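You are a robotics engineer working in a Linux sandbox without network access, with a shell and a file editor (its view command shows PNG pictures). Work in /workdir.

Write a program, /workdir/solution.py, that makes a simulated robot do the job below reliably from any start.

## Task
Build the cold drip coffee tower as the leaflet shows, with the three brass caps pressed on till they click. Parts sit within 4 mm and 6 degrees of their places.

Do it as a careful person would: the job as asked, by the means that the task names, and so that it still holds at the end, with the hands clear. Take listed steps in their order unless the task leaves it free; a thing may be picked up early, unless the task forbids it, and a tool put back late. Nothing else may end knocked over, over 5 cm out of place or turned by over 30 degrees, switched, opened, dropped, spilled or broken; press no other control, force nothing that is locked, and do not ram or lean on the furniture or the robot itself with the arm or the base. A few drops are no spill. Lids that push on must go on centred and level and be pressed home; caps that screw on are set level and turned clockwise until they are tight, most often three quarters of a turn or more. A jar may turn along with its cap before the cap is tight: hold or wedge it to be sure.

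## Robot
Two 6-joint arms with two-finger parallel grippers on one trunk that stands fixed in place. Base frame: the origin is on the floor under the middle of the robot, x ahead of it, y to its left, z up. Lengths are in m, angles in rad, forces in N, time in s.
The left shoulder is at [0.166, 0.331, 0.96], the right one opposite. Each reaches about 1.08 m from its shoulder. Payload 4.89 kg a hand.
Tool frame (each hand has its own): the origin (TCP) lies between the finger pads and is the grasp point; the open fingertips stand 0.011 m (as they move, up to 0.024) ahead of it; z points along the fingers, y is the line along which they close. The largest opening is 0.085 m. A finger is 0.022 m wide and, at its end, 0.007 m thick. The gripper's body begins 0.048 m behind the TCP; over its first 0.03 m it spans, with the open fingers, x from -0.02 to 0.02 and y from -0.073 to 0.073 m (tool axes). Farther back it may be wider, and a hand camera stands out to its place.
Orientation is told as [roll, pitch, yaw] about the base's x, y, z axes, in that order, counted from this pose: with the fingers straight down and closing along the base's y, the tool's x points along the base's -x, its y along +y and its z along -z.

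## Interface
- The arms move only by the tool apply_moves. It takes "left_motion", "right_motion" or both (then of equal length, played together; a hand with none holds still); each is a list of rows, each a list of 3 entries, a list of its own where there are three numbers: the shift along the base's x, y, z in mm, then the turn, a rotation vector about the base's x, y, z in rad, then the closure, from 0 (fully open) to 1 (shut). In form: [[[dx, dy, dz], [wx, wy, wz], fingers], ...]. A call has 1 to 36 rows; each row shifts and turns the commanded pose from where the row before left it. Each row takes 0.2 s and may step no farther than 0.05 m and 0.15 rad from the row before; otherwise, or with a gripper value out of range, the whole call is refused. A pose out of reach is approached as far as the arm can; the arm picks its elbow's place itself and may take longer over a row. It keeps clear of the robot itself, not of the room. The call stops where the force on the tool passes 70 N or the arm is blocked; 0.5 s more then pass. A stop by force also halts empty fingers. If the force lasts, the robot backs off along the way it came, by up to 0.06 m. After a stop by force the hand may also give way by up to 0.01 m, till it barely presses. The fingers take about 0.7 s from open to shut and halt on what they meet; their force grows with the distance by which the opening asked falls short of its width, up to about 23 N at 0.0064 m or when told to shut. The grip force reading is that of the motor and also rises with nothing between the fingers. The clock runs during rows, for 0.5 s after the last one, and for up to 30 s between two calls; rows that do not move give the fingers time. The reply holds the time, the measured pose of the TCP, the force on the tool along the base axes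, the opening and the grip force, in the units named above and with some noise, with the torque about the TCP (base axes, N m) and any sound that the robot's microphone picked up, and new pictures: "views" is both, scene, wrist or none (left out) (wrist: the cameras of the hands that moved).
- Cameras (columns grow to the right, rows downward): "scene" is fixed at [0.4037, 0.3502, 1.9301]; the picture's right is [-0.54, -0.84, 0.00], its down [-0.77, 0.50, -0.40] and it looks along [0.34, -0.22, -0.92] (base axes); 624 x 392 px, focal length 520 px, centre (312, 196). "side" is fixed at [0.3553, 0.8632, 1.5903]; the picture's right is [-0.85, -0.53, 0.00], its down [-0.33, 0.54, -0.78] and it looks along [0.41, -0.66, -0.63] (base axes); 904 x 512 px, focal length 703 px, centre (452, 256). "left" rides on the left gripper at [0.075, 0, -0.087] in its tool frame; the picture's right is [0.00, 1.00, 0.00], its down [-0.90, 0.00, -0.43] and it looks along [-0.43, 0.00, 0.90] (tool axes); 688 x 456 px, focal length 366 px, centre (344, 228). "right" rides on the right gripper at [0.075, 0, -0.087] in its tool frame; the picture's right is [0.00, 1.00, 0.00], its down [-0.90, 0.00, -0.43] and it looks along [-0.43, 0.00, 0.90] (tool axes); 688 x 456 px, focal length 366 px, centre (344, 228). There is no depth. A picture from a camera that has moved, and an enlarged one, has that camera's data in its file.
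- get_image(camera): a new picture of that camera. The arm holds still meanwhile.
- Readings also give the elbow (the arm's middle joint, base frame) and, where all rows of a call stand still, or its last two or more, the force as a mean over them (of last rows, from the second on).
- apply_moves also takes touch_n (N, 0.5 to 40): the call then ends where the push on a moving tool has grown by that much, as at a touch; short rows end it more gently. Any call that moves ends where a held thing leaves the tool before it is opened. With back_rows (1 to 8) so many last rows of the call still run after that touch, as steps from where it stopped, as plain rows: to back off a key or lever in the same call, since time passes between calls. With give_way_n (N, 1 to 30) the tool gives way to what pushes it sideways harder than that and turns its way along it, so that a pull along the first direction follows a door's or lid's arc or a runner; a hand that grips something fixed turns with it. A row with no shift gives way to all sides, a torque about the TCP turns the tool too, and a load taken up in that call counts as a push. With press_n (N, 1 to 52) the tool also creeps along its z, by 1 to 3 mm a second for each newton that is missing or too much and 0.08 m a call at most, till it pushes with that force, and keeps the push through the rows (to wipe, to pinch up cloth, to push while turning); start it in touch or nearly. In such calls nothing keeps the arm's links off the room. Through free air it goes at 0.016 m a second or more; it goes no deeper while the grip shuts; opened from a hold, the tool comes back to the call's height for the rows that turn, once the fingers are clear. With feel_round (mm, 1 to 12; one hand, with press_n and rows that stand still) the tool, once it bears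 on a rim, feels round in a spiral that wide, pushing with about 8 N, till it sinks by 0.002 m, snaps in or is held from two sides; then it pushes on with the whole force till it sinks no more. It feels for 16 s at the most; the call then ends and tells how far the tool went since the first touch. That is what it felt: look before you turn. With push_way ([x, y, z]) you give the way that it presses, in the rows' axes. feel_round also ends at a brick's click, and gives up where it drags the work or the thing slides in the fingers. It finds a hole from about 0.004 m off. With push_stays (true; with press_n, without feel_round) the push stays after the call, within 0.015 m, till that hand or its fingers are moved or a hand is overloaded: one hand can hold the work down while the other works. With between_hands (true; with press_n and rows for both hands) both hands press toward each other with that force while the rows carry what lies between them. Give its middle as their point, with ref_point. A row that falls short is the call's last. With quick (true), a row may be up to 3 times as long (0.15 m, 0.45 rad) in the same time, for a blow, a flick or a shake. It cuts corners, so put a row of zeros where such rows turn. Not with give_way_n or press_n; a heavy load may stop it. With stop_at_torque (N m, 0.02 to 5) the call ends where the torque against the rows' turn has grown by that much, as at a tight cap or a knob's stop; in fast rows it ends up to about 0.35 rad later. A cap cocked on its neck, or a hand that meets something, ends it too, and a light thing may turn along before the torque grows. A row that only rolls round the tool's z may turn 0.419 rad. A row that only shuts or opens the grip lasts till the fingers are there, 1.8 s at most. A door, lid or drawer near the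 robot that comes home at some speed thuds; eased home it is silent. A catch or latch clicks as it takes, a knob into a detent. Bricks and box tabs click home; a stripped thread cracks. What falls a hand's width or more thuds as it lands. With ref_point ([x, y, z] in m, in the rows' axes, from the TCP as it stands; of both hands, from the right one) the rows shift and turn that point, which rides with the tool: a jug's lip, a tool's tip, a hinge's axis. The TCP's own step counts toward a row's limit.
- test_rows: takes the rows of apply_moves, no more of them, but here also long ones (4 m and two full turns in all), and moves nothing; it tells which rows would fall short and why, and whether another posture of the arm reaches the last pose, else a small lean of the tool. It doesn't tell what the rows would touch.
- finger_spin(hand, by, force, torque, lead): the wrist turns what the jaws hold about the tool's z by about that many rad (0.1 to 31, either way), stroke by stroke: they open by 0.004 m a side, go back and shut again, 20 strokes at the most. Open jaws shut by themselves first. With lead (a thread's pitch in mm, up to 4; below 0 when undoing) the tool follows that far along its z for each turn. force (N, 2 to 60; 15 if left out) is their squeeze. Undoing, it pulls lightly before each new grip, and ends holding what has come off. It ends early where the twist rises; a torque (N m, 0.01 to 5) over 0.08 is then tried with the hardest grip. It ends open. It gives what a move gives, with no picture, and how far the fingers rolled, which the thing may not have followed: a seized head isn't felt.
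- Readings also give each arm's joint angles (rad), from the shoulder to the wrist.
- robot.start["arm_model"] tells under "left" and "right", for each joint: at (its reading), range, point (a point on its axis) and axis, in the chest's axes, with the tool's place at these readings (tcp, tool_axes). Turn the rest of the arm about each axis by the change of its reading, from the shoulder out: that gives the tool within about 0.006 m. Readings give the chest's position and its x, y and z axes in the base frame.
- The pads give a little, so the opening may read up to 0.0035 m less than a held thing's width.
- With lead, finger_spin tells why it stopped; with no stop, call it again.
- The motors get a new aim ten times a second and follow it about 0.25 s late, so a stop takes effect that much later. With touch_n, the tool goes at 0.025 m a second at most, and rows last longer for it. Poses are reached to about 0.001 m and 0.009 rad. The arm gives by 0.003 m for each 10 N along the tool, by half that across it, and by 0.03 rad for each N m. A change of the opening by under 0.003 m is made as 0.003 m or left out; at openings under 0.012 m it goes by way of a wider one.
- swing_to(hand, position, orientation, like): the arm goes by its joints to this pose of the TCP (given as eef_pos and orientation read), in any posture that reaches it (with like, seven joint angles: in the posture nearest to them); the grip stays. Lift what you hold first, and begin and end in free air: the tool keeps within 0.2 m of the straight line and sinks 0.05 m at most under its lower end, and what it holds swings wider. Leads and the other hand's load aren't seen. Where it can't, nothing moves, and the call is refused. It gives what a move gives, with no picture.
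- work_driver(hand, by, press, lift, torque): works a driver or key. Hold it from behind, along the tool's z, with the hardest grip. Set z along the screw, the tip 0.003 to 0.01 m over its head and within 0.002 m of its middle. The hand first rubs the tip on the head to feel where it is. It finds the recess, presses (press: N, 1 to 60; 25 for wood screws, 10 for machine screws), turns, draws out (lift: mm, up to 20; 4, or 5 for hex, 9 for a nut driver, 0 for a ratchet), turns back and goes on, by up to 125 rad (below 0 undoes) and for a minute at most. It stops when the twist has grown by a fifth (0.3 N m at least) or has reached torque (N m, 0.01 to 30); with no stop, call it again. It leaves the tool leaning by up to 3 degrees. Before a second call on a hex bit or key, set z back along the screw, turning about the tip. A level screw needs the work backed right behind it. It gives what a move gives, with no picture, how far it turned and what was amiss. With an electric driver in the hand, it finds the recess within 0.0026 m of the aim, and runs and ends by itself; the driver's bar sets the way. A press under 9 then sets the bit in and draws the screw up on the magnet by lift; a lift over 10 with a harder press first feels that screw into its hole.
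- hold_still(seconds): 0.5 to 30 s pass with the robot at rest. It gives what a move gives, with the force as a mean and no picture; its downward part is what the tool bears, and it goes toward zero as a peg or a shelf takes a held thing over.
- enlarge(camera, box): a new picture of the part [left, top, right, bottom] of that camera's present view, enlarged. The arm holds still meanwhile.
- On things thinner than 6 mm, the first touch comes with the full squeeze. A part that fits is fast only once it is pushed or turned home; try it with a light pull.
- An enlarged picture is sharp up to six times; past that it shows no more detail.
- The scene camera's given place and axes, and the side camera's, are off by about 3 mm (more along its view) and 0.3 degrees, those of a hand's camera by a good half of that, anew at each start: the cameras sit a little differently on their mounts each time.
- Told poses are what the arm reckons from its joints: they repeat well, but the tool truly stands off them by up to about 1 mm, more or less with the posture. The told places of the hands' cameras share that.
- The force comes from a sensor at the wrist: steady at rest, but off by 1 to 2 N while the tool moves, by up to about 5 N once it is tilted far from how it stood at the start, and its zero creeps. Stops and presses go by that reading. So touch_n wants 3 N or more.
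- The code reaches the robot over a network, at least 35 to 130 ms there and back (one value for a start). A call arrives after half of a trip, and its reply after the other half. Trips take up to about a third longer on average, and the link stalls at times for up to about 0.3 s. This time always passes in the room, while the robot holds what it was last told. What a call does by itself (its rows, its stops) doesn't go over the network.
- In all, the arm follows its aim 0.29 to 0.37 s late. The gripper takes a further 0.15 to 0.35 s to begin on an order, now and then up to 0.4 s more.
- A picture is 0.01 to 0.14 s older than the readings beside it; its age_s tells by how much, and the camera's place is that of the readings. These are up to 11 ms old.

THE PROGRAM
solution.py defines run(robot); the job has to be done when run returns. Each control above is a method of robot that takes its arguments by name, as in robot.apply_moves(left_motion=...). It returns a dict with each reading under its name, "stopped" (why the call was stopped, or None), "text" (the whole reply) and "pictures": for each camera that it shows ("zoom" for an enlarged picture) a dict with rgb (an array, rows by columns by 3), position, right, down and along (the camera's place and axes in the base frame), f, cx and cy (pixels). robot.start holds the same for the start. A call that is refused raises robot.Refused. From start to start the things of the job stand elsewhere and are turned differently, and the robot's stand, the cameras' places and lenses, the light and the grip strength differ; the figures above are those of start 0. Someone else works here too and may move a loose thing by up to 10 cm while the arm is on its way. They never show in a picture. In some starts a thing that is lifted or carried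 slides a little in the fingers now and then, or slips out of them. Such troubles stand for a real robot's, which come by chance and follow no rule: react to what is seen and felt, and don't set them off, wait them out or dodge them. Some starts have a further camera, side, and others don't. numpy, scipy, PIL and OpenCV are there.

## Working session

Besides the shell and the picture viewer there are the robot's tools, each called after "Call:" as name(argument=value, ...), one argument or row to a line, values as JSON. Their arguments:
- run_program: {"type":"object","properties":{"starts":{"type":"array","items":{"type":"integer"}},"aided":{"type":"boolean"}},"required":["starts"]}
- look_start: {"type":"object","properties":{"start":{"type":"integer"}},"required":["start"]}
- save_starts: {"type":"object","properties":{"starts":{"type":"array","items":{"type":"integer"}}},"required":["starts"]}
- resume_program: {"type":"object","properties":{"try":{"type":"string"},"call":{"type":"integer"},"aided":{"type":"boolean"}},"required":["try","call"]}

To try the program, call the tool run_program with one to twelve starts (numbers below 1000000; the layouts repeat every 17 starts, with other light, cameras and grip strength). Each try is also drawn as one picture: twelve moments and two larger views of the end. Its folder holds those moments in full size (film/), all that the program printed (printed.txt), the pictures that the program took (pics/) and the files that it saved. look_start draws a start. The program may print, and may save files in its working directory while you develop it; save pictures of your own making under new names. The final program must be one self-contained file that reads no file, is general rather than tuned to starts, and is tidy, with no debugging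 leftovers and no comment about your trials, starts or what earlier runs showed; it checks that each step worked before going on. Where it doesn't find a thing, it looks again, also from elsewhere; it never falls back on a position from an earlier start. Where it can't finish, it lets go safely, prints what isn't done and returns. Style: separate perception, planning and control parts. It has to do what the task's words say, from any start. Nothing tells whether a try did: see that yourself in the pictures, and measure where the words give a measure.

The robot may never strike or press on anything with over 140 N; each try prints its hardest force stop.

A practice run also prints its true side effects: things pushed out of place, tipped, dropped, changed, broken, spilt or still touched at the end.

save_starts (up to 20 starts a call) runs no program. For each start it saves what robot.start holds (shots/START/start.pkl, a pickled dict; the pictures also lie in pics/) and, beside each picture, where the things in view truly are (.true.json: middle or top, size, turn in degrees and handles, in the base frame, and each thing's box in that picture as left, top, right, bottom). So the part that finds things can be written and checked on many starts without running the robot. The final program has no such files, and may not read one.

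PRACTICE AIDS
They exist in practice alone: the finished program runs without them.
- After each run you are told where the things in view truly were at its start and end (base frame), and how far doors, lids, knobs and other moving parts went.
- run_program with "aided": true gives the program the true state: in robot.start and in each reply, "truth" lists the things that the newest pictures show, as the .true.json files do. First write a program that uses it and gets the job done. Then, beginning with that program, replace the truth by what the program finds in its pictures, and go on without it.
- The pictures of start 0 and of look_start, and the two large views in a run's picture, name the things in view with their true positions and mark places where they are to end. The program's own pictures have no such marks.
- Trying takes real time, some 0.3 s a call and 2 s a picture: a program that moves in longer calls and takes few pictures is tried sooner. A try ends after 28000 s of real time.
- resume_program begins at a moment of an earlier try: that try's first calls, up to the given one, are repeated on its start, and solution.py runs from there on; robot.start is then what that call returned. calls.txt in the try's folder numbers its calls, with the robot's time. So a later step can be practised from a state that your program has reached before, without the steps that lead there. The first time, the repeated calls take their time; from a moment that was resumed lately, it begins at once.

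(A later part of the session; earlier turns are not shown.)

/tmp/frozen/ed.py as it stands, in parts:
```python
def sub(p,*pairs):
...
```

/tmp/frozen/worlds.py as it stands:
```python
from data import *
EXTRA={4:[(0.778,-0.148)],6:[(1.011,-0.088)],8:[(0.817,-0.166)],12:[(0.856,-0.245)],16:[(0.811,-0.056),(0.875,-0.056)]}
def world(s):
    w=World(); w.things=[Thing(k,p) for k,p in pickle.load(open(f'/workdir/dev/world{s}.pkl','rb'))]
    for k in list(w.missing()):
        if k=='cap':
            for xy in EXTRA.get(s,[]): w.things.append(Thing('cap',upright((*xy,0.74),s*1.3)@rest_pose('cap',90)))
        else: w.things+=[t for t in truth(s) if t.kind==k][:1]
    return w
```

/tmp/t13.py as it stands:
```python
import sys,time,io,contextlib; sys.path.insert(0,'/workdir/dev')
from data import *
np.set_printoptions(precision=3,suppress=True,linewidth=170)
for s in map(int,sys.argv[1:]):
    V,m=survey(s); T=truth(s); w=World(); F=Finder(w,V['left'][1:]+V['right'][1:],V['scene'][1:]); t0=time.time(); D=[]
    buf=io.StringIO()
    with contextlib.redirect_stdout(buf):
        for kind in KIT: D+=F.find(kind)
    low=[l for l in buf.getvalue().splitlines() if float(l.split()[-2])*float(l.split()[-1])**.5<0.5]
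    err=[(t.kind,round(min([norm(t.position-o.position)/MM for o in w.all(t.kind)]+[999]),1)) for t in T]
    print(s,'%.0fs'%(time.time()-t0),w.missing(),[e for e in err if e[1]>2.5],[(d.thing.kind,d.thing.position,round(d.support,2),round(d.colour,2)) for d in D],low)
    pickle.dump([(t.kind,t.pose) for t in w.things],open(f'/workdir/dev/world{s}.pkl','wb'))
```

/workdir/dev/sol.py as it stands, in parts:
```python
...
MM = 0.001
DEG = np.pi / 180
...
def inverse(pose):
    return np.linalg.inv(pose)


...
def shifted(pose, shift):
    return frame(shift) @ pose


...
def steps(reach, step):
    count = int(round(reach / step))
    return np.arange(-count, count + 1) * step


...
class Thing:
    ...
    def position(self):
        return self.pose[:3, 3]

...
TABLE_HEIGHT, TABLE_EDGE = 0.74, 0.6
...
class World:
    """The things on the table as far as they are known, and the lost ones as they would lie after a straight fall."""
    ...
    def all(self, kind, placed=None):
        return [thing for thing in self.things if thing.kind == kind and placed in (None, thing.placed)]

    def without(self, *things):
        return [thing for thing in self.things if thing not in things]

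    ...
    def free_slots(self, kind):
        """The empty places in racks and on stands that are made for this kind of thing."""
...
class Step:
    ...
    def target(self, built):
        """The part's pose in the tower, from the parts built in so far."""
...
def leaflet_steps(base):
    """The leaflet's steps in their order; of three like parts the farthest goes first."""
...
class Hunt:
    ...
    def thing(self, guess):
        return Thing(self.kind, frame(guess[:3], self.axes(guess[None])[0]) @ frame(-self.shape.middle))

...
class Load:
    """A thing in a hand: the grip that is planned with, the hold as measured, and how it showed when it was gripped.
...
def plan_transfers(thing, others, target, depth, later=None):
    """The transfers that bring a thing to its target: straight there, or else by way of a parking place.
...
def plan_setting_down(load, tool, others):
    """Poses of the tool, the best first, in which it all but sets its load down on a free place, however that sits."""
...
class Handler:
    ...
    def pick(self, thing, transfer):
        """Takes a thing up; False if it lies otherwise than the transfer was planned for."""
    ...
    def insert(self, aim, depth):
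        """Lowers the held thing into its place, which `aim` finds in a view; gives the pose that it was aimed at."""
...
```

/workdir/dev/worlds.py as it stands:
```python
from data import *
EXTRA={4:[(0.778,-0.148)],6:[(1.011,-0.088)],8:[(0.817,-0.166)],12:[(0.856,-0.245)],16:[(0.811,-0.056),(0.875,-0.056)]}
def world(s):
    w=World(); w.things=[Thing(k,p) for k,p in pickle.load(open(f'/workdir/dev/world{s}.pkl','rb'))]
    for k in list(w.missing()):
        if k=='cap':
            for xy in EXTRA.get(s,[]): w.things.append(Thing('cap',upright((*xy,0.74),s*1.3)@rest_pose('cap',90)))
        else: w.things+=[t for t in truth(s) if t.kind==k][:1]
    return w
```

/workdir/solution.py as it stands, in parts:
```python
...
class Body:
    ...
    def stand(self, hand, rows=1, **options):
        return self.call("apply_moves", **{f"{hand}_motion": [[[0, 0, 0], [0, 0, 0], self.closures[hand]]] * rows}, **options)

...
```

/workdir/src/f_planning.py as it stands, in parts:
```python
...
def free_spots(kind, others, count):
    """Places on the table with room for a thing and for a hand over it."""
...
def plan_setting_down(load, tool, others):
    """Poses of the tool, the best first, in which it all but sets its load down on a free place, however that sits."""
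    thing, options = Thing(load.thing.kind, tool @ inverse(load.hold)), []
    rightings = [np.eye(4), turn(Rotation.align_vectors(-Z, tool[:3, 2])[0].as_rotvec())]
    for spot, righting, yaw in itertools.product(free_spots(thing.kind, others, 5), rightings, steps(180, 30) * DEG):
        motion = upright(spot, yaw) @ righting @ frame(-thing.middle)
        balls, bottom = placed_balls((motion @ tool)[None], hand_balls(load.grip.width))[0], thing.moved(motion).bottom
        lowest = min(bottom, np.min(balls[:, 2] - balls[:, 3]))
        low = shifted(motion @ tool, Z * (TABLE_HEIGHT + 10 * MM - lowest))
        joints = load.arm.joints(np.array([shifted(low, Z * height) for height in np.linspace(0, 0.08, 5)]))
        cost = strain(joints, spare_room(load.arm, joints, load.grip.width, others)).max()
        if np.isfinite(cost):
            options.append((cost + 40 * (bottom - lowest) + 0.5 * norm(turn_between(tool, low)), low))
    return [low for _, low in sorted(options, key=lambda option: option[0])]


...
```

```bash
cd /workdir; cat > /tmp/t60.py <<'EOF'
import sys,time; sys.path.insert(0,'/workdir/dev')
from worlds import *
np.set_printoptions(precision=3,suppress=True,linewidth=170)
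for s in (0,4,11):
  w=world(s); built={'base':w.all('base')[0]}
  for st in leaflet_steps(built['base']):
    T=st.target(built); th=sorted(w.all(st.kind,False),key=lambda t:t.position[0])[0]
    if st.name in('carafe','lower plate','long post 1','cap 0','needle','globe'):
        p=plan_transfers(th,w.without(th),T,st.depth*MM)[-1]
        load=Load(th,p.arm,p.grip,p.grip.hold,.5,np.zeros(3)); t0=time.time()
        tool=shifted(p.pick.tool,.1*Z); L=plan_setting_down(load,tool,w.without(th))
        print(s,st.name,len(L),'%.1fs'%(time.time()-t0),L and (L[0][:3,3],L[0][:3,2],Thing(th.kind,L[0]@inverse(load.hold)).bottom))
    th.pose=T; th.placed=True; built[st.name]=th
EOF
OMP_NUM_THREADS=1 python /tmp/t60.py; OMP_NUM_THREADS=1 python /tmp/t13.py 0 1 2 3 4 5 6 7 8; cp /tmp/wbak/* dev/
```

```text
0 carafe 48 0.2s (array([ 0.677, -0.098,  0.836]), array([ 0.324, -0.187, -0.927]), np.float64(0.75))
0 long post 1 50 0.2s (array([ 0.652, -0.096,  0.851]), array([ 0.533, -0.308, -0.788]), np.float64(0.75))
0 lower plate 0 0.0s []
0 cap 0 55 0.2s (array([ 0.782, -0.145,  0.772]), array([ 0.818,  0.222, -0.53 ]), np.float64(0.75))
0 globe 93 0.2s (array([ 0.673, -0.162,  0.881]), array([ 0.483,  0.13 , -0.866]), np.float64(0.75))
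0 needle 106 0.3s (array([ 0.709, -0.217,  0.88 ]), array([ 0.595, -0.159, -0.788]), np.float64(0.75))
4 carafe 60 0.2s (array([ 0.677, -0.078,  0.836]), array([ 0.324, -0.187, -0.927]), np.float64(0.75))
4 long post 1 88 0.2s (array([0.651, 0.12 , 0.851]), array([ 0.616,  0.   , -0.788]), np.float64(0.75))
4 lower plate 0 0.0s []
4 cap 0 124 0.3s (array([ 0.66 , -0.241,  0.78 ]), array([ 0.,  0., -1.]), np.float64(0.75))
4 globe 110 0.3s (array([ 0.673, -0.142,  0.881]), array([ 0.483,  0.13 , -0.866]), np.float64(0.75))
4 needle 108 0.3s (array([ 0.647, -0.237,  0.878]), array([ 0.683, -0.182, -0.707]), np.float64(0.75))
11 carafe 48 0.1s (array([ 0.797, -0.178,  0.836]), array([ 0.324, -0.187, -0.927]), np.float64(0.75))
11 long post 1 71 0.2s (array([ 0.792, -0.176,  0.851]), array([ 0.533, -0.308, -0.788]), np.float64(0.75))
11 lower plate 0 0.0s []
11 cap 0 51 0.2s (array([ 0.652, -0.24 ,  0.779]), array([ 0.375, -0.   , -0.927]), np.float64(0.75))
0 14s {} [] [] []
1 13s {} [] [] []
2 13s {} [] [] []
3 12s {} [] [] []
4 12s {} [] [] []
5 12s {'spreader': 1} [('spreader', 999)] [('spreader', array([ 1.024, -0.396,  0.74 ]), np.float64(0.57), np.float64(0.44))] []
6 13s {'needle': 1, 'cap': 1} [] [('cap', array([ 0.855, -0.198,  0.751]), np.float64(0.58), np.float64(0.91))] []
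7 12s {} [('chamber', np.float64(2.8))] [] []
8 11s {'cap': 1} [('funnel', np.float64(2.8)), ('chamber', np.float64(2.6)), ('globe', np.float64(2.8))] [('cap', array([ 0.821, -0.166,  0.751]), np.float64(0.37), np.float64(0.85))] []Traceback (most recent call last):
  File "/tmp/t60.py", line 7, in <module>
    T=st.target(built); th=sorted(w.all(st.kind,False),key=lambda t:t.position[0])[0]
                           ~~~~~~~~~~~~~~~~~~~~~~~~~~~~~~~~~~~~~~~~~~~~~~~~~~~~~~~^^^
IndexError: list index out of range
```

```bash
cd /workdir; cat > /tmp/e2.py <<'EOF'
import sys; sys.path.insert(0,'/workdir/dev')
from ed import sub
sub('src/f_planning.py',('''    for spot, righting, yaw in itertools.product(free_spots(thing.kind, others, 5), rightings, steps(180, 30) * DEG):
''','''    spots = [*free_spots(thing.kind, others, 5), *(slot[:3, 3] for slot in World(others).free_slots("plate"))]
    for spot, righting, yaw in itertools.product(spots[:5], rightings, steps(180, 30) * DEG):
'''),('Z * (TABLE_HEIGHT + 10 * MM - lowest))','Z * (spot[2] + 10 * MM - lowest))'))
EOF
python /tmp/e2.py; python dev/build.py;  OMP_NUM_THREADS=1 python /tmp/t60.py 2>&1 | grep plate; python dev/build.py dev/dbg.py dev/drop.py
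```

```text
0 lower plate 22 0.1s (array([0.751, 0.328, 0.793]), array([ 0.,  0., -1.]), np.float64(0.781))
4 lower plate 22 0.1s (array([0.75 , 0.329, 0.793]), array([ 0.,  0., -1.]), np.float64(0.781))
11 lower plate 22 0.1s (array([0.75 , 0.211, 0.793]), array([ 0.,  0., -1.]), np.float64(0.781))
```

```bash
cd /workdir; cat > /tmp/e2.py <<'EOF'
import sys; sys.path.insert(0,'/workdir/dev')
from ed import sub
sub('src/f_planning.py',('''    spots = [*free_spots(thing.kind, others, 5), *(slot[:3, 3] for slot in World(others).free_slots("plate"))]
''','''    stands = World(others).free_slots("plate") if thing.kind == "plate" else []
    spots = [*free_spots(thing.kind, others, 5), *(stand[:3, 3] for stand in stands)]
'''),('spots[:5]','spots'))
EOF
python /tmp/e2.py; python dev/build.py dev/dbg.py dev/drop.py; python -c "import ast;ast.parse(open('solution.py').read())"
```

```text
(no output)
```

Call:
run_program(
  starts=[29,30,31,32,33,34,35,36],
  aided=true,
)

```text
start 29: the program ran to its end; ended at 1588 s after 606 calls; force stops 0; side effects: none; picture: runs/026_start29/film.png
truly, at the start (base frame, m): tower base middle [0.86, 0.021, 0.757], turned -85.0 degrees; long post middle [0.775, 0.49, 0.831], turned -90.0 degrees; short post middle [0.775, 0.43, 0.816], turned -90.0 degrees; long post middle [0.835, 0.49, 0.831], turned -90.0 degrees; short post middle [0.835, 0.43, 0.816], turned -90.0 degrees; long post middle [0.895, 0.49, 0.831], turned -90.0 degrees; short post middle [0.895, 0.43, 0.816], turned -90.0 degrees; tower plate middle [0.75, 0.27, 0.771], turned -90.0 degrees; tower plate middle [0.96, 0.27, 0.771], turned 90.0 degrees; carafe middle [0.69, -0.272, 0.781], turned -18.0 degrees; drip funnel middle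 [0.95, -0.35, 0.808], turned -90.0 degrees; coffee chamber middle [0.95, -0.265, 0.801], turned -90.0 degrees; filter sieve middle [0.874, -0.448, 0.771], turned 157.0 degrees; drip spreader middle [0.78, -0.146, 0.752], turned 88.0 degrees; water globe middle [0.95, -0.165, 0.833], turned -90.0 degrees; globe stopper middle [0.667, -0.088, 0.749], turned 45.0 degrees
truly, at the end (base frame, m): tower base middle [0.86, 0.021, 0.757], turned -85.0 degrees; long post middle [0.933, 0.028, 0.841], turned -120.0 degrees; short post middle [0.933, 0.028, 0.973], turned -119.0 degrees; long post middle [0.801, -0.055, 0.841], turned -85.0 degrees; short post middle [0.801, -0.055, 0.973], turned -130.0 degrees; long post middle [0.789, 0.085, 0.841], turned -74.0 degrees; short post middle [0.79, 0.084, 0.973], turned -119.0 degrees; tower plate middle [0.861, 0.021, 0.901], turned -85.0 degrees; tower plate middle [0.861, 0.021, 1.018], turned -85.0 degrees; carafe middle [0.861, 0.021, 0.801], turned 2.0 degrees; drip funnel middle [0.861, 0.021, 0.836], turned -141.0 degrees; coffee chamber middle [0.859, 0.021, 0.902], turned -1.0 degrees; filter sieve middle [0.86, 0.021, 0.923], turned 27.0 degrees; drip spreader middle [0.861, 0.021, 0.959], turned 116.0 degrees; water globe middle [0.86, 0.022, 1.051], turned -109.0 degrees; globe stopper middle [0.86, 0.022, 1.113], turned 50.0 degrees
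Setback: harness drop
Setback: harness drop
Setback: the chamber isn't in its place
Setback: harness drop
Setback: the sieve isn't in its place
Setback: harness drop
Setback: the spreader isn't between the fingers
Setback: harness drop
built 19 t=1588

start 30: the program ran to its end; ended at 1353 s after 484 calls; force stops 0; side effects: none; picture: runs/026_start30/film.png
truly, at the start (base frame, m): tower base middle [0.795, -0.021, 0.757], turned -178.0 degrees; long post middle [0.775, 0.44, 0.831], turned -90.0 degrees; short post middle [0.775, 0.38, 0.816], turned -90.0 degrees; long post middle [0.835, 0.44, 0.831], turned -90.0 degrees; short post middle [0.835, 0.38, 0.816], turned -90.0 degrees; long post middle [0.895, 0.44, 0.831], turned -90.0 degrees; short post middle [0.895, 0.38, 0.816], turned -90.0 degrees; tower plate middle [0.75, 0.22, 0.771], turned -90.0 degrees; tower plate middle [0.96, 0.22, 0.771], turned 90.0 degrees; carafe middle [0.793, -0.194, 0.781], turned 92.0 degrees; drip funnel middle [0.95, -0.4, 0.808], turned -90.0 degrees; coffee chamber middle [0.852, -0.352, 0.78], turned 15.0 degrees; filter sieve middle [0.815, -0.45, 0.771], turned -74.0 degrees; drip spreader middle [0.726, -0.314, 0.752], turned -67.0 degrees; water globe middle [0.95, -0.215, 0.833], turned -90.0 degrees; globe stopper middle [1.039, -0.462, 0.749], turned -4.0 degrees
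truly, at the end (base frame, m): tower base middle [0.795, -0.021, 0.757], turned -178.0 degrees; long post middle [0.863, 0.047, 0.841], turned -90.0 degrees; short post middle [0.863, 0.047, 0.973], turned -122.0 degrees; long post middle [0.797, -0.094, 0.841], turned -86.0 degrees; short post middle [0.797, -0.094, 0.973], turned -119.0 degrees; long post middle [0.723, 0.044, 0.841], turned -92.0 degrees; short post middle [0.723, 0.044, 0.973], turned -124.0 degrees; tower plate middle [0.795, -0.021, 0.901], turned -179.0 degrees; tower plate middle [0.796, -0.02, 1.018], turned -179.0 degrees; carafe middle [0.789, -0.024, 0.803], turned -100.0 degrees; drip funnel middle [0.902, -0.318, 0.757], turned -147.0 degrees; coffee chamber middle [0.795, -0.02, 0.902], turned 34.0 degrees; filter sieve middle [0.796, -0.02, 0.923], turned -39.0 degrees; drip spreader middle [0.796, -0.02, 0.959], turned -45.0 degrees; water globe middle [0.796, -0.019, 1.051], turned -47.0 degrees; globe stopper middle [0.94, -0.009, 0.749], turned 36.0 degrees
Setback: harness drop
Setback: harness drop
Setback: the right hand didn't arrive (stopped in row 17 (right hand): the force on the tool changed by as much as was asked; the commanded pose now lies on the row's line, as far along as the tool got)
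GIVEUP funnel no way
Setback: harness drop
Setback: harness drop
Setback: harness drop
Setback: harness drop
GIVEUP cap 1 no way
Setback: harness drop
Setback: harness drop
Setback: no free way for the right hand
Setback: no free way for the right hand
Setback: no free way for the right hand
Setback: no free way for the right hand
Setback: no free way for the right hand
Setback: no free way for the right hand
Setback: no free way for the right hand
Setback: no free way for the right hand
GIVEUP stopper too many setbacks
built 15 t=1353

start 31: the program ran to its end; ended at 491 s after 172 calls; force stops 0; side effects: drip long on the floor; picture: runs/026_start31/film.png
truly, at the start (base frame, m): tower base middle [0.868, 0.045, 0.757], turned -100.0 degrees; long post middle [0.775, 0.49, 0.831], turned -90.0 degrees; short post middle [0.775, 0.43, 0.816], turned -90.0 degrees; long post middle [0.835, 0.49, 0.831], turned -90.0 degrees; short post middle [0.835, 0.43, 0.816], turned -90.0 degrees; long post middle [0.895, 0.49, 0.831], turned -90.0 degrees; short post middle [0.895, 0.43, 0.816], turned -90.0 degrees; tower plate middle [0.75, 0.27, 0.771], turned -90.0 degrees; tower plate middle [0.96, 0.27, 0.771], turned 90.0 degrees; carafe middle [0.68, 0.036, 0.781], turned -172.0 degrees; drip funnel middle [0.95, -0.35, 0.808], turned -90.0 degrees; coffee chamber middle [0.95, -0.265, 0.801], turned -90.0 degrees; filter sieve middle [0.689, -0.112, 0.771], turned 110.0 degrees; drip spreader middle [0.844, -0.202, 0.752], turned 21.0 degrees; water globe middle [0.95, -0.165, 0.833], turned -90.0 degrees; globe stopper middle [0.692, -0.227, 0.749], turned -117.0 degrees
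truly, at the end (base frame, m): tower base middle [0.868, 0.045, 0.757], turned -100.0 degrees; long post middle [0.94, 0.032, 0.841], turned -125.0 degrees; short post middle [0.775, 0.43, 0.816], turned -90.0 degrees; long post middle [0.815, 0.125, 0.841], turned -70.0 degrees; short post middle [0.835, 0.43, 0.816], turned -90.0 degrees; long post middle [1.143, 0.696, 0.012], turned 33.0 degrees; short post middle [0.895, 0.43, 0.816], turned -90.0 degrees; tower plate middle [0.75, 0.27, 0.771], turned -90.0 degrees; tower plate middle [0.96, 0.27, 0.771], turned 90.0 degrees; carafe middle [0.871, 0.044, 0.801], turned -172.0 degrees; drip funnel middle [0.872, 0.044, 0.836], turned -114.0 degrees; coffee chamber middle [0.95, -0.265, 0.801], turned -90.0 degrees; filter sieve middle [0.689, -0.112, 0.771], turned 110.0 degrees; drip spreader middle [0.844, -0.202, 0.752], turned 21.0 degrees; water globe middle [0.95, -0.165, 0.833], turned -90.0 degrees; globe stopper middle [0.692, -0.227, 0.749], turned -117.0 degrees
Setback: harness drop
Setback: harness drop
Setback: the left hand didn't arrive (stopped in row 14 (left hand): the held thing left the tool; the commanded pose is now the measured one)
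GIVEUP long post 1 no way
built 4 t=491

start 32: the program ran to its end; ended at 1555 s after 476 calls; force stops 0; side effects: drip basket on the floor; picture: runs/026_start32/film.png
truly, at the start (base frame, m): tower base middle [0.924, 0.055, 0.757], turned -1.0 degrees; long post middle [0.775, 0.49, 0.831], turned -90.0 degrees; short post middle [0.775, 0.43, 0.816], turned -90.0 degrees; long post middle [0.835, 0.49, 0.831], turned -90.0 degrees; short post middle [0.835, 0.43, 0.816], turned -90.0 degrees; long post middle [0.895, 0.49, 0.831], turned -90.0 degrees; short post middle [0.895, 0.43, 0.816], turned -90.0 degrees; tower plate middle [0.75, 0.27, 0.771], turned -90.0 degrees; tower plate middle [0.96, 0.27, 0.771], turned 90.0 degrees; carafe middle [0.728, 0.101, 0.781], turned -91.0 degrees; drip funnel middle [0.95, -0.35, 0.808], turned -90.0 degrees; coffee chamber middle [0.95, -0.265, 0.801], turned -90.0 degrees; filter sieve middle [0.79, -0.178, 0.771], turned 179.0 degrees; drip spreader middle [0.669, -0.101, 0.752], turned 155.0 degrees; water globe middle [0.95, -0.165, 0.833], turned -90.0 degrees; globe stopper middle [0.75, -0.266, 0.749], turned 42.0 degrees
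truly, at the end (base frame, m): tower base middle [0.924, 0.054, 0.757], turned -1.0 degrees; long post middle [0.992, -0.013, 0.841], turned -86.0 degrees; short post middle [0.992, -0.013, 0.973], turned -130.0 degrees; long post middle [0.925, 0.127, 0.841], turned -71.0 degrees; short post middle [0.925, 0.128, 0.973], turned -115.0 degrees; long post middle [0.852, -0.01, 0.841], turned -80.0 degrees; short post middle [0.852, -0.011, 0.973], turned -126.0 degrees; tower plate middle [0.923, 0.054, 0.901], turned -1.0 degrees; tower plate middle [0.924, 0.055, 1.018], turned -1.0 degrees; carafe middle [0.924, 0.055, 0.801], turned -89.0 degrees; drip funnel middle [0.988, -0.185, 0.757], turned 8.0 degrees; coffee chamber middle [1.018, -0.094, 0.772], turned 8.0 degrees; filter sieve middle [-0.244, -0.225, 0.031], turned -138.0 degrees; drip spreader middle [0.669, -0.101, 0.752], turned 155.0 degrees; water globe middle [0.923, 0.054, 1.051], turned 29.0 degrees; globe stopper middle [0.923, 0.053, 1.113], turned 37.0 degrees
Setback: harness drop
Setback: harness drop
GIVEUP funnel no way
Setback: harness drop
GIVEUP chamber no way
Setback: harness drop
Setback: harness drop
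Setback: harness drop
Setback: no free way for the right hand
Setback: no free way for the right hand
Setback: no free way for the right hand
Setback: no free way for the right hand
Setback: no free way for the right hand
Setback: no free way for the right hand
Setback: no free way for the right hand
Setback: no free way for the right hand
GIVEUP needle too many setbacks
Setback: no free way for the right hand
Setback: no free way for the right hand
Setback: no free way for the right hand
Setback: no free way for the right hand
Setback: no free way for the right hand
Setback: no free way for the right hand
Setback: no free way for the right hand
Setback: no free way for the right hand
Setback: no free way for the right hand
GIVEUP None too many setbacks
Setback: no free way for the right hand
built 14 t=1555

start 33: the program ran to its end; ended at 2202 s after 794 calls; force stops 0; side effects: none; picture: runs/026_start33/film.png
truly, at the start (base frame, m): tower base middle [0.86, 0.095, 0.757], turned -101.0 degrees; long post middle [0.775, 0.54, 0.831], turned -90.0 degrees; short post middle [0.775, 0.48, 0.816], turned -90.0 degrees; long post middle [0.835, 0.54, 0.831], turned -90.0 degrees; short post middle [0.835, 0.48, 0.816], turned -90.0 degrees; long post middle [0.895, 0.54, 0.831], turned -90.0 degrees; short post middle [0.895, 0.48, 0.816], turned -90.0 degrees; tower plate middle [0.75, 0.32, 0.771], turned -90.0 degrees; tower plate middle [0.96, 0.32, 0.771], turned 90.0 degrees; carafe middle [0.648, -0.169, 0.781], turned -179.0 degrees; drip funnel middle [0.95, -0.3, 0.808], turned -90.0 degrees; coffee chamber middle [0.816, -0.283, 0.78], turned -2.0 degrees; filter sieve middle [0.67, -0.029, 0.771], turned 130.0 degrees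; drip spreader middle [0.878, -0.399, 0.752], turned -22.0 degrees; water globe middle [0.95, -0.115, 0.833], turned -90.0 degrees; globe stopper middle [1.071, -0.302, 0.749], turned 10.0 degrees
truly, at the end (base frame, m): tower base middle [0.86, 0.095, 0.757], turned -101.0 degrees; long post middle [0.931, 0.08, 0.841], turned -112.0 degrees; short post middle [0.93, 0.08, 0.973], turned -121.0 degrees; long post middle [0.809, 0.176, 0.841], turned -69.0 degrees; short post middle [0.809, 0.177, 0.973], turned -101.0 degrees; long post middle [0.781, 0.039, 0.841], turned -56.0 degrees; short post middle [0.782, 0.04, 0.973], turned -124.0 degrees; tower plate middle [0.859, 0.094, 0.901], turned -102.0 degrees; tower plate middle [0.86, 0.095, 1.018], turned -101.0 degrees; carafe middle [0.86, 0.096, 0.801], turned -168.0 degrees; drip funnel middle [0.86, 0.096, 0.836], turned -63.0 degrees; coffee chamber middle [0.859, 0.095, 0.902], turned 23.0 degrees; filter sieve middle [0.859, 0.095, 0.923], turned 89.0 degrees; drip spreader middle [0.86, 0.095, 0.959], turned -93.0 degrees; water globe middle [0.86, 0.095, 1.051], turned -71.0 degrees; globe stopper middle [0.859, 0.094, 1.113], turned 46.0 degrees
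Setback: harness drop
Setback: harness drop
Setback: harness drop
Setback: harness drop
Setback: the left hand didn't arrive (stopped in row 8 (left hand): the held thing left the tool; the commanded pose is now the measured one)
Setback: harness drop
Setback: harness drop
Setback: the spreader isn't in its place
Setback: harness drop
Setback: the cap isn't where it was
Setback: the right hand didn't arrive (stopped in row 22 (right hand): the held thing left the tool; the commanded pose is now the measured one)
Setback: harness drop
Setback: the left hand didn't arrive (stopped in row 16 (left hand): the held thing left the tool; the commanded pose is now the measured one)
Setback: harness drop
Setback: harness drop
Setback: harness drop
built 19 t=2202

start 34: the program ran to its end; ended at 1677 s after 622 calls; force stops 0; side effects: none; picture: runs/026_start34/film.png
truly, at the start (base frame, m): tower base middle [0.841, 0.058, 0.757], turned -89.0 degrees; long post middle [0.775, 0.49, 0.831], turned -90.0 degrees; short post middle [0.775, 0.43, 0.816], turned -90.0 degrees; long post middle [0.835, 0.49, 0.831], turned -90.0 degrees; short post middle [0.835, 0.43, 0.816], turned -90.0 degrees; long post middle [0.895, 0.49, 0.831], turned -90.0 degrees; short post middle [0.895, 0.43, 0.816], turned -90.0 degrees; tower plate middle [0.75, 0.27, 0.771], turned -90.0 degrees; tower plate middle [0.96, 0.27, 0.771], turned 90.0 degrees; carafe middle [0.671, -0.061, 0.781], turned 166.0 degrees; drip funnel middle [0.95, -0.35, 0.808], turned -90.0 degrees; coffee chamber middle [0.783, -0.164, 0.78], turned -28.0 degrees; filter sieve middle [0.869, -0.29, 0.771], turned -26.0 degrees; drip spreader middle [0.8, -0.412, 0.752], turned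 67.0 degrees; water globe middle [0.95, -0.165, 0.833], turned -90.0 degrees; globe stopper middle [0.643, -0.325, 0.749], turned -101.0 degrees
truly, at the end (base frame, m): tower base middle [0.841, 0.058, 0.757], turned -89.0 degrees; long post middle [0.914, 0.06, 0.841], turned -75.0 degrees; short post middle [0.913, 0.06, 0.973], turned -120.0 degrees; long post middle [0.777, -0.013, 0.841], turned -155.0 degrees; short post middle [0.777, -0.013, 0.973], turned -140.0 degrees; long post middle [0.774, 0.126, 0.841], turned -70.0 degrees; short post middle [0.773, 0.126, 0.973], turned -115.0 degrees; tower plate middle [0.841, 0.058, 0.901], turned -89.0 degrees; tower plate middle [0.841, 0.058, 1.018], turned -89.0 degrees; carafe middle [0.838, 0.061, 0.801], turned -180.0 degrees; drip funnel middle [0.838, 0.061, 0.836], turned -36.0 degrees; coffee chamber middle [0.841, 0.058, 0.902], turned -13.0 degrees; filter sieve middle [0.84, 0.058, 0.923], turned -2.0 degrees; drip spreader middle [0.841, 0.058, 0.959], turned 107.0 degrees; water globe middle [0.841, 0.059, 1.051], turned -65.0 degrees; globe stopper middle [0.84, 0.058, 1.114], turned 140.0 degrees
Setback: harness drop
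Setback: harness drop
Setback: harness drop
Setback: harness drop
Setback: harness drop
Setback: harness drop
Setback: harness drop
Setback: the fingers didn't shut on the stopper as they should
Setback: harness drop
built 19 t=1677

start 35: the program ran to its end; ended at 1530 s after 549 calls; force stops 0; side effects: none; picture: runs/026_start35/film.png
truly, at the start (base frame, m): tower base middle [0.841, 0.142, 0.757], turned -86.0 degrees; long post middle [0.775, 0.59, 0.831], turned -90.0 degrees; short post middle [0.775, 0.53, 0.816], turned -90.0 degrees; long post middle [0.835, 0.59, 0.831], turned -90.0 degrees; short post middle [0.835, 0.53, 0.816], turned -90.0 degrees; long post middle [0.895, 0.59, 0.831], turned -90.0 degrees; short post middle [0.895, 0.53, 0.816], turned -90.0 degrees; tower plate middle [0.75, 0.37, 0.771], turned -90.0 degrees; tower plate middle [0.96, 0.37, 0.771], turned 90.0 degrees; carafe middle [0.676, 0.117, 0.781], turned -4.0 degrees; drip funnel middle [0.95, -0.25, 0.808], turned -90.0 degrees; coffee chamber middle [0.753, -0.265, 0.78], turned -148.0 degrees; filter sieve middle [1.052, -0.258, 0.771], turned 86.0 degrees; drip spreader middle [0.824, -0.377, 0.752], turned -79.0 degrees; water globe middle [0.95, -0.065, 0.833], turned -90.0 degrees; globe stopper middle [0.763, -0.09, 0.749], turned -21.0 degrees
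truly, at the end (base frame, m): tower base middle [0.841, 0.142, 0.757], turned -86.0 degrees; long post middle [0.916, 0.153, 0.842], turned -165.0 degrees; short post middle [0.989, 0.533, 0.752], turned -87.0 degrees; long post middle [0.773, 0.214, 0.842], turned 151.0 degrees; short post middle [0.835, 0.53, 0.816], turned -90.0 degrees; long post middle [0.78, 0.067, 0.841], turned -74.0 degrees; short post middle [0.895, 0.53, 0.816], turned -90.0 degrees; tower plate middle [0.846, 0.154, 0.909], turned -86.0 degrees; tower plate middle [0.96, 0.37, 0.771], turned 90.0 degrees; carafe middle [0.842, 0.143, 0.801], turned -5.0 degrees; drip funnel middle [0.967, -0.194, 0.757], turned 17.0 degrees; coffee chamber middle [0.95, -0.166, 0.801], turned -111.0 degrees; filter sieve middle [1.052, -0.258, 0.771], turned 86.0 degrees; drip spreader middle [0.824, -0.377, 0.752], turned -79.0 degrees; water globe middle [0.95, -0.065, 0.833], turned -90.0 degrees; globe stopper middle [0.763, -0.09, 0.749], turned -21.0 degrees
Setback: harness drop
GIVEUP funnel no way
Setback: harness drop
Setback: harness drop
Setback: harness drop
Setback: the tower isn't where it was
Setback: the tower isn't where it was
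Setback: the tower isn't where it was
Setback: the tower isn't where it was
Setback: the tower isn't where it was
Setback: the tower isn't where it was
Setback: the tower isn't where it was
Setback: the tower isn't where it was
Setback: the tower isn't where it was
GIVEUP chamber too many setbacks
Setback: the tower isn't where it was
Setback: the tower isn't where it was
Setback: the short post isn't in its place
GIVEUP short post 1 the short post is nowhere to be seen
built 6 t=1530

start 36: the program ran to its end; ended at 1662 s after 638 calls; force stops 0; side effects: none; picture: runs/026_start36/film.png
truly, at the start (base frame, m): tower base middle [0.812, 0.005, 0.757], turned -175.0 degrees; long post middle [0.775, 0.44, 0.831], turned -90.0 degrees; short post middle [0.775, 0.38, 0.816], turned -90.0 degrees; long post middle [0.835, 0.44, 0.831], turned -90.0 degrees; short post middle [0.835, 0.38, 0.816], turned -90.0 degrees; long post middle [0.895, 0.44, 0.831], turned -90.0 degrees; short post middle [0.895, 0.38, 0.816], turned -90.0 degrees; tower plate middle [0.75, 0.22, 0.771], turned -90.0 degrees; tower plate middle [0.96, 0.22, 0.771], turned 90.0 degrees; carafe middle [0.716, -0.236, 0.781], turned -109.0 degrees; drip funnel middle [0.95, -0.4, 0.808], turned -90.0 degrees; coffee chamber middle [0.849, -0.23, 0.78], turned -97.0 degrees; filter sieve middle [0.818, -0.488, 0.771], turned 169.0 degrees; drip spreader middle [0.85, -0.399, 0.752], turned 71.0 degrees; water globe middle [0.95, -0.215, 0.833], turned -90.0 degrees; globe stopper middle [0.695, -0.479, 0.749], turned 76.0 degrees
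truly, at the end (base frame, m): tower base middle [0.812, 0.005, 0.757], turned -175.0 degrees; long post middle [0.875, 0.077, 0.841], turned 106.0 degrees; short post middle [0.875, 0.076, 0.973], turned -120.0 degrees; long post middle [0.818, -0.068, 0.841], turned -59.0 degrees; short post middle [0.736, 0.064, 0.973], turned -176.0 degrees; long post middle [0.736, 0.064, 0.841], turned -80.0 degrees; short post middle [0.818, -0.067, 0.973], turned -115.0 degrees; tower plate middle [0.812, 0.004, 0.901], turned -175.0 degrees; tower plate middle [0.812, 0.005, 1.018], turned -175.0 degrees; carafe middle [0.811, 0.005, 0.801], turned -6.0 degrees; drip funnel middle [0.81, 0.006, 0.836], turned -104.0 degrees; coffee chamber middle [0.812, 0.004, 0.902], turned 150.0 degrees; filter sieve middle [0.812, 0.005, 0.923], turned -64.0 degrees; drip spreader middle [0.812, 0.006, 0.959], turned 98.0 degrees; water globe middle [0.813, 0.006, 1.051], turned -70.0 degrees; globe stopper middle [0.811, 0.006, 1.113], turned 114.0 degrees
Setback: harness drop
Setback: harness drop
Setback: harness drop
Setback: harness drop
Setback: the chamber isn't in its place
Setback: harness drop
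Setback: harness drop
Setback: harness drop
Setback: harness drop
Setback: harness drop
Setback: harness drop
built 19 t=1662
```

```bash
cd /workdir; for s in 29 30 31 32 33 34 35 36; do echo == $s; grep -E "DROP|SEARCH|GIVEUP|!!" runs/026_start$s/log.txt | grep -v "harness drop" | uniq -f3 | cut -c1-230; done
```

```text
== 29
  DROP funnel row 4 27 [ 943.3 -322.5  863.8] lean 0
  SEARCH 54 funnel from [ 943.1 -322.3  826. ] looks 2 cpu 9 found [(array([ 943.8, -321.5,  826. ]), 0)] truth [((0.944, -0.322, 0.826), 0)]
  DROP chamber row 3 24 [ 949.5 -252.8  881.5] lean 0
  SEARCH 183 chamber from [ 949.5 -252.6  830.7] looks 2 cpu 12 found [(array([ 955.4, -337.9,  832. ]), 90)] truth [((0.955, -0.339, 0.833), 90)]
  !! #210 the chamber isn't in its place
  SEARCH 210 chamber from [859.4  21.5 902. ] looks 2 cpu 11 found [(array([863.2,  20.6, 915.1]), 18)] truth [((0.864, 0.022, 0.917), 18)]
  DROP sieve row 4 28 [ 896.7 -395.4  874.8] lean 0
  SEARCH 251 sieve from [ 896.6 -395.3  837.2] looks 6 cpu 33 found [(array([ 723.1, -405.9,  769.2]), 179)] truth [((0.723, -0.407, 0.771), 180)]
  !! #285 the sieve isn't in its place
  SEARCH 285 sieve from [660.   40.  774.3] looks 2 cpu 6 found [(array([640.6,  35. , 765.9]), 85)] truth [((0.641, 0.035, 0.766), 85)]
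  DROP spreader row 6 24 [ 809.  -152.   812.8] lean 0
  SEARCH 329 spreader from [ 809.  -151.9  752.8] looks 2 cpu 8 found [(array([ 810. , -151.8,  752.5]), 0)] truth [((0.81, -0.152, 0.752), 0)]
  !! #341 the spreader isn't between the fingers
  SEARCH 342 spreader from [ 810.1 -151.7  752.5] looks 2 cpu 7 found [(array([ 737.7, -138.5,  752.6]), 0)] truth [((0.739, -0.138, 0.752), 0)]
  DROP globe row 7 26 [ 954.1 -128.9  984.9] lean 0
  SEARCH 541 globe from [ 954.2 -128.8  866.7] looks 2 cpu 15 found [(array([ 953.9, -128. ,  867.1]), 0)] truth [((0.954, -0.129, 0.867), 0)]
== 30
  DROP carafe row 5 13 [ 803.  -117.8  828.7] lean 0
  SEARCH 36 carafe from [ 803.1 -117.8  815.8] looks 2 cpu 11 found [(array([ 763.1, -203.9,  775.6]), 90)] truth [((0.763, -0.205, 0.776), 90)]
  DROP funnel row 5 28 [ 924.3 -332.1  856.6] lean 0
  SEARCH 77 funnel from [ 924.2 -332.   826.2] looks 2 cpu 13 found [(array([ 900.5, -317.1,  757.6]), 48)] truth [((0.901, -0.318, 0.757), 48)]
  !! #88 the right hand didn't arrive (stopped in row 17 (right hand): the force on the tool changed by as much as was asked; the commanded pose now lies on the row's line, as far along as the tool got)
  SEARCH 89 funnel from [ 901.  -317.3  757.2] looks 2 cpu 11 found [(array([ 902.5, -318.8,  755.9]), 48)] truth [((0.901, -0.318, 0.757), 48)]
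  GIVEUP funnel no way
  DROP long post 1 row 25 35 [812.2 151.8 878.2] lean 3
  SEARCH 145 long post from [812.2 151.7 858.2] looks 2 cpu 11 found [(array([807.1, 153.9, 858. ]), 0)] truth [((0.808, 0.154, 0.858), 0)]
  DROP spreader row 26 30 [785.9 -71.7 981.4] lean 0
  SEARCH 236 spreader from [785.6 -71.7 959.5] looks 2 cpu 12 found [(array([773.7, -71.1, 919.3]), 0)] truth [((0.773, -0.072, 0.919), 0)]
  DROP short post 1 row 3 28 [884.9 343.7 853.9] lean 0
  SEARCH 308 short post from [884.8 343.6 805.9] looks 2 cpu 10 found [(array([883.5, 331.7, 805.9]), 0)] truth [((0.884, 0.332, 0.806), 0)]
  DROP cap 1 row 5 31 [ 872.  -438.6  817.1] lean 93
  SEARCH 410 cap from [ 872.1 -438.1  748.5] looks 2 cpu 10 found [(array([1045.2, -253.6,  782.6]), 138)] truth []
  GIVEUP cap 1 no way
  DROP globe row 8 27 [ 921.5 -208.3 1007. ] lean 0
  SEARCH 433 globe from [ 921.6 -209.5  867.1] looks 2 cpu 14 found [(array([ 951. , -214.4,  833. ]), 0)] truth [((0.95, -0.215, 0.833), 0)]
  DROP stopper row 24 40 [ 925.7 -151.8 1007.5] lean 1
  SEARCH 472 stopper from [ 925.8 -151.8  815.4] looks 2 cpu 11 found [(array([940.3,  -9.4, 749.5]), 0)] truth [((0.94, -0.009, 0.749), 0)]
  !! #480 no free way for the right hand
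  GIVEUP stopper too many setbacks
== 31
  DROP carafe row 9 15 [805.9  41.9 818. ] lean 0
  SEARCH 41 carafe from [805.9  42.4 801.1] looks 2 cpu 10 found [(array([800.3,  42.6, 804.8]), 0)] truth [((0.803, 0.042, 0.803), 4)]
  DROP funnel row 5 28 [ 953.1 -291.7  883.7] lean 2
  SEARCH 85 funnel from [ 953.  -291.7  860.7] looks 2 cpu 12 found [(array([ 822. , -329.6,  757. ]), 48)] truth [((0.822, -0.329, 0.757), 48)]
  !! #147 the left hand didn't arrive (stopped in row 14 (left hand): the held thing left the tool; the commanded pose is now the measured one)
  SEARCH 153 long post from [933.  398.6 820.9] looks 9 cpu 43 found [(array([904.1, 591.5, 738.5]), 90)] truth [((1.143, 0.696, 0.012), 90)]
  GIVEUP long post 1 no way
== 32
  DROP carafe row 10 16 [838.8  73.1 819.9] lean 0
  SEARCH 36 carafe from [839.1  73.3 801. ] looks 2 cpu 10 found [(array([832.4,  50.2, 800.8]), 0)] truth [((0.833, 0.05, 0.801), 0)]
  DROP funnel row 11 32 [ 966.9 -228.2  923.9] lean 6
  SEARCH 79 funnel from [ 967.  -228.3  859.3] looks 2 cpu 13 found [(array([ 987.3, -184.3,  756.5]), 48)] truth [((0.988, -0.185, 0.757), 48)]
  GIVEUP funnel no way
  DROP chamber row 19 29 [ 965.8 -115.8  996.3] lean 1
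  SEARCH 173 chamber from [ 965.9 -115.9  912.6] looks 2 cpu 13 found [(array([1018.2,  -92.8,  771.2]), 82)] truth [((1.018, -0.094, 0.772), 84)]
  GIVEUP chamber no way
  DROP cap 1 row 14 45 [710.7 116.9 858.4] lean 69
  SEARCH 280 cap from [710.5 117.  753.2] looks 2 cpu 7 found [(array([721.3,  92.5, 750.5]), 90)] truth []
  DROP globe row 6 43 [ 889.4 -164.5  897.3] lean 0
  SEARCH 377 globe from [ 889.4 -164.5  846.3] looks 2 cpu 13 found [(array([ 785. , -122.4,  778.9]), 68)] truth [((0.785, -0.123, 0.782), 68)]
  DROP needle row 5 38 [ 977.5 -336.4  926. ] lean 0
  SEARCH 442 needle from [ 977.4 -336.1  863.8] looks 2 cpu 7 found [(array([1022. , -453. ,  746.5]), 86)] truth []
  !! #457 no free way for the right hand
  GIVEUP needle too many setbacks
  !! #465 no free way for the right hand
  GIVEUP None too many setbacks
  !! #474 no free way for the right hand
== 33
  DROP carafe row 5 18 [ 709.6 -112.9  822. ] lean 0
  SEARCH 36 carafe from [ 709.7 -112.8  781.1] looks 2 cpu 11 found [(array([ 710. , -112.4,  781.2]), 0)] truth [((0.71, -0.112, 0.781), 0)]
  DROP funnel row 4 28 [ 944.1 -252.2  874.8] lean 1
  SEARCH 80 funnel from [ 944.2 -252.5  826.1] looks 2 cpu 13 found [(array([ 944. , -253.4,  825.8]), 0)] truth [((0.944, -0.254, 0.826), 0)]
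  DROP long post 2 row 5 36 [726.  493.  852.6] lean 0
  SEARCH 124 long post from [726.  493.  821.2] looks 2 cpu 9 found [(array([725.4, 492.7, 820.9]), 0)] truth [((0.725, 0.493, 0.821), 0)]
  DROP long post 1 row 9 44 [929.1 491.1 902.4] lean 0
  SEARCH 179 long post from [929.  491.1 830.8] looks 2 cpu 8 found [(array([1060.2,  524.1,  750.8]), 90)] truth [((1.06, 0.525, 0.752), 90)]
  !! #198 the left hand didn't arrive (stopped in row 8 (left hand): the held thing left the tool; the commanded pose is now the measured one)
  SEARCH 204 long post from [1031.5  473.   754.7] looks 2 cpu 8 found [(array([1017.1,  447.3,  748.6]), 90)] truth [((1.017, 0.448, 0.752), 90)]
  DROP sieve row 20 27 [801.2  17.6 973.9] lean 0
  SEARCH 299 sieve from [801.3  17.7 937.9] looks 7 cpu 28 found [(array([ 634.2, -192.7,  766.1]), 84)] truth [((0.635, -0.194, 0.766), 85)]
  DROP spreader row 3 30 [ 893.4 -365.3  850.3] lean 0
  SEARCH 356 spreader from [ 893.4 -365.3  818.5] looks 2 cpu 9 found [(array([ 893.8, -357.2,  752.7]), 180)] truth [((0.894, -0.358, 0.752), 180)]
  !! #381 the spreader isn't in its place
  SEARCH 381 spreader from [660.  -60.  767.5] looks 2 cpu 8 found [(array([682.4, -84.1, 752.3]), 0)] truth [((0.683, -0.084, 0.752), 0)]
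  DROP short post 0 row 4 19 [843.6 427.6 877.8] lean 0
  SEARCH 438 short post from [843.5 427.6 805.8] looks 2 cpu 11 found [(array([844.5, 428.7, 805.7]), 0)] truth [((0.844, 0.429, 0.806), 0)]
  !! #533 the cap isn't where it was
  SEARCH 533 cap from [798.2 -60.8 747.5] looks 2 cpu 11 found [(array([823.6, -99.1, 749.4]), 90)] truth []
  !! #549 the right hand didn't arrive (stopped in row 22 (right hand): the held thing left the tool; the commanded pose is now the measured one)
  SEARCH 555 cap from [ 881.6 -146.9  748.5] looks 2 cpu 10 found [(array([ 924.1, -260.4,  750.4]), 90)] truth []
  DROP cap 1 row 3 43 [ 884.6 -240.5  762.1] lean 93
  SEARCH 599 cap from [ 885.3 -240.6  750.8] looks 2 cpu 9 found [(array([ 881.7, -242. ,  749. ]), 90)] truth []
  !! #631 the left hand didn't arrive (stopped in row 16 (left hand): the held thing left the tool; the commanded pose is now the measured one)
  SEARCH 638 cap from [756.8 -40.1 755.4] looks 2 cpu 10 found [(array([ 757.4, -110. ,  751. ]), 90)] truth []
  DROP globe row 27 33 [ 831.4   63.7 1167.6] lean 0
  SEARCH 682 globe from [ 831.4   63.6 1085. ] looks 2 cpu 12 found [(array([ 830.9,   64. , 1084.9]), 0)] truth [((0.831, 0.064, 1.085), 0)]
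  DROP stopper row 24 53 [ 905.9 -165.5  843.3] lean 19
  SEARCH 725 stopper from [ 905.9 -165.6  821.7] looks 2 cpu 11 found [(array([ 907.6, -184.1,  815.3]), 0)] truth [((0.907, -0.185, 0.815), 0)]
  DROP needle row 38 41 [ 875.5   65.1 1194.4] lean 0
  SEARCH 765 needle from [ 875.3   65.2 1152. ] looks 2 cpu 8 found [(array([811.1, -28.8, 745.8]), 86)] truth []
== 34
  DROP carafe row 8 15 [796.8  13.6 841. ] lean 1
  SEARCH 36 carafe from [796.7  13.6 815.8] looks 2 cpu 11 found [(array([802.4,  14.1, 798.7]), 0)] truth [((0.804, 0.016, 0.804), 5)]
  DROP long post 1 row 9 43 [851.8 460.2 935.3] lean 0
  SEARCH 128 long post from [852.  460.3 830.8] looks 2 cpu 13 found [(array([851.9, 460.6, 830.8]), 0)] truth [((0.853, 0.461, 0.831), 0)]
  DROP sieve row 8 36 [ 856.6 -179.9  792.1] lean 0
  SEARCH 222 sieve from [ 856.4 -180.4  770.8] looks 2 cpu 12 found [(array([ 856.3, -180.8,  771. ]), 0)] truth [((0.856, -0.181, 0.771), 0)]
  DROP short post 1 row 8 31 [834.7 322.9 913. ] lean 0
  SEARCH 295 short post from [834.8 323.  831. ] looks 2 cpu 10 found [(array([861.6, 400.1, 758.3]), 87)] truth [((0.863, 0.402, 0.761), 82)]
  DROP cap 1 row 16 48 [ 769.7 -232.4  805.1] lean 74
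  SEARCH 404 cap from [ 769.7 -232.5  754. ] looks 2 cpu 9 found [(array([ 920.3, -202.4,  748.9]), 90)] truth []
  DROP cap 0 row 24 55 [ 861.4 -114.9  911.8] lean 60
  SEARCH 448 cap from [ 861.4 -114.8  756.5] looks 2 cpu 10 found [(array([ 813.2, -111. ,  748.2]), 90)] truth []
  DROP stopper row 31 38 [ 811.1  -45.2 1111.7] lean 0
  SEARCH 509 stopper from [ 811.3  -45.2 1033.5] looks 2 cpu 12 found [(array([ 814.4, -164.2,  749.5]), 180)] truth [((0.814, -0.164, 0.749), 180)]
  !! #544 the fingers didn't shut on the stopper as they should
  SEARCH 546 stopper from [ 676.8 -145.6  768.6] looks 2 cpu 9 found [(array([ 682.3, -102.7,  749.4]), 0)] truth [((0.683, -0.103, 0.749), 0)]
  DROP needle row 37 38 [ 840.2   55.5 1201.7] lean 0
  SEARCH 593 needle from [ 840.2   55.2 1181.7] looks 2 cpu 7 found [(array([ 841.2,   59.9, 1080.6]), 0)] truth []
== 35
  DROP funnel row 4 26 [ 946.1 -198.3  868.8] lean 1
  SEARCH 54 funnel from [ 946.2 -198.4  825.8] looks 2 cpu 10 found [(array([ 967.5, -200.5,  757. ]), 47)] truth [((0.963, -0.198, 0.757), 48)]
  GIVEUP funnel no way
  DROP long post 2 row 12 37 [815.2 510.3 965.2] lean 0
  SEARCH 80 long post from [815.2 510.3 831.2] looks 2 cpu 13 found [(array([813.2, 490.8, 821. ]), 0)] truth [((0.813, 0.491, 0.821), 0)]
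  DROP long post 1 row 20 43 [844.2 424.1 893.3] lean 5
  SEARCH 126 long post from [844.2 424.1 857.5] looks 2 cpu 11 found [(array([927.4, 428.1, 788.5]), 90)] truth [((0.927, 0.429, 0.788), 90)]
  DROP long post 0 row 5 53 [893.1 416.5 816.9] lean 92
  SEARCH 165 long post from [893.2 416.6 790.7] looks 2 cpu 10 found [(array([892.8, 414.9, 788.3]), 90)] truth [((0.893, 0.415, 0.789), 90)]
  !! #217 the tower isn't where it was
  GIVEUP chamber too many setbacks
  !! #430 the tower isn't where it was
  !! #504 the short post isn't in its place
  SEARCH 504 short post from [915.9 146.9 973. ] looks 18 cpu 124 found [] truth [((0.989, 0.533, 0.752), 90)]
  GIVEUP short post 1 the short post is nowhere to be seen
== 36
  DROP carafe row 9 15 [791.5 -92.8 829.9] lean 0
  SEARCH 38 carafe from [791.5 -92.8 800.9] looks 2 cpu 11 found [(array([ 787. , -182.2,  775.2]), 90)] truth [((0.787, -0.183, 0.776), 90)]
  DROP funnel row 7 26 [ 914.8 -296.5  894.2] lean 0
  SEARCH 77 funnel from [ 914.7 -296.2  826.2] looks 2 cpu 12 found [(array([ 915.7, -294.6,  825.9]), 0)] truth [((0.915, -0.295, 0.826), 0)]
  DROP long post 0 row 3 32 [751.3 411.9 860.3] lean 1
  SEARCH 118 long post from [751.4 411.8 830.9] looks 2 cpu 12 found [(array([654. , 418.1, 750.9]), 90)] truth [((0.654, 0.418, 0.751), 90)]
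  DROP chamber row 4 21 [ 852.5 -195.1  866.6] lean 0
  SEARCH 211 chamber from [ 852.7 -195.1  780.1] looks 2 cpu 14 found [(array([ 865.7, -150.8,  771.6]), 75)] truth [((0.866, -0.151, 0.772), 75)]
  !! #235 the chamber isn't in its place
  SEARCH 235 chamber from [ 680.  -220.   771.5] looks 2 cpu 10 found [(array([ 681.6, -236.3,  771.4]), 75)] truth [((0.682, -0.237, 0.772), 75)]
  DROP sieve row 3 36 [ 828.3 -454.2  809.2] lean 0
  SEARCH 277 sieve from [ 828.2 -454.   770.8] looks 2 cpu 8 found [(array([ 824.3, -487.5,  766.2]), 84)] truth [((0.824, -0.487, 0.766), 85)]
  DROP spreader row 5 28 [ 874.5 -347.4  833. ] lean 0
  SEARCH 317 spreader from [ 874.4 -347.3  752.5] looks 2 cpu 8 found [(array([ 874.8, -347.4,  752.5]), 0)] truth [((0.875, -0.348, 0.752), 0)]
  DROP short post 2 row 26 36 [ 830.3  -18.4 1070.4] lean 1
  SEARCH 373 short post from [ 830.2  -18.3 1023.1] looks 3 cpu 13 found [(array([917.9,  65.3, 768.9]), 75)] truth [((0.918, 0.065, 0.768), 75)]
  DROP cap 2 row 4 55 [663.9   9.4 768.8] lean 90
  SEARCH 472 cap from [663.9   9.3 747.9] looks 2 cpu 10 found [(array([664.1,   7.6, 749.8]), 90)] truth []
  DROP stopper row 5 46 [ 738.2 -414.8  779.6] lean 0
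  SEARCH 571 stopper from [ 737.8 -414.9  749.4] looks 2 cpu 11 found [(array([ 737.3, -408.7,  749.6]), 0)] truth [((0.737, -0.409, 0.749), 0)]
  DROP needle row 31 39 [ 866.4 -103.9 1172.5] lean 0
  SEARCH 611 needle from [ 866.2 -103.9  798. ] looks 2 cpu 9 found [(array([ 862.6, -165.5,  746.8]), 86)] truth []
```

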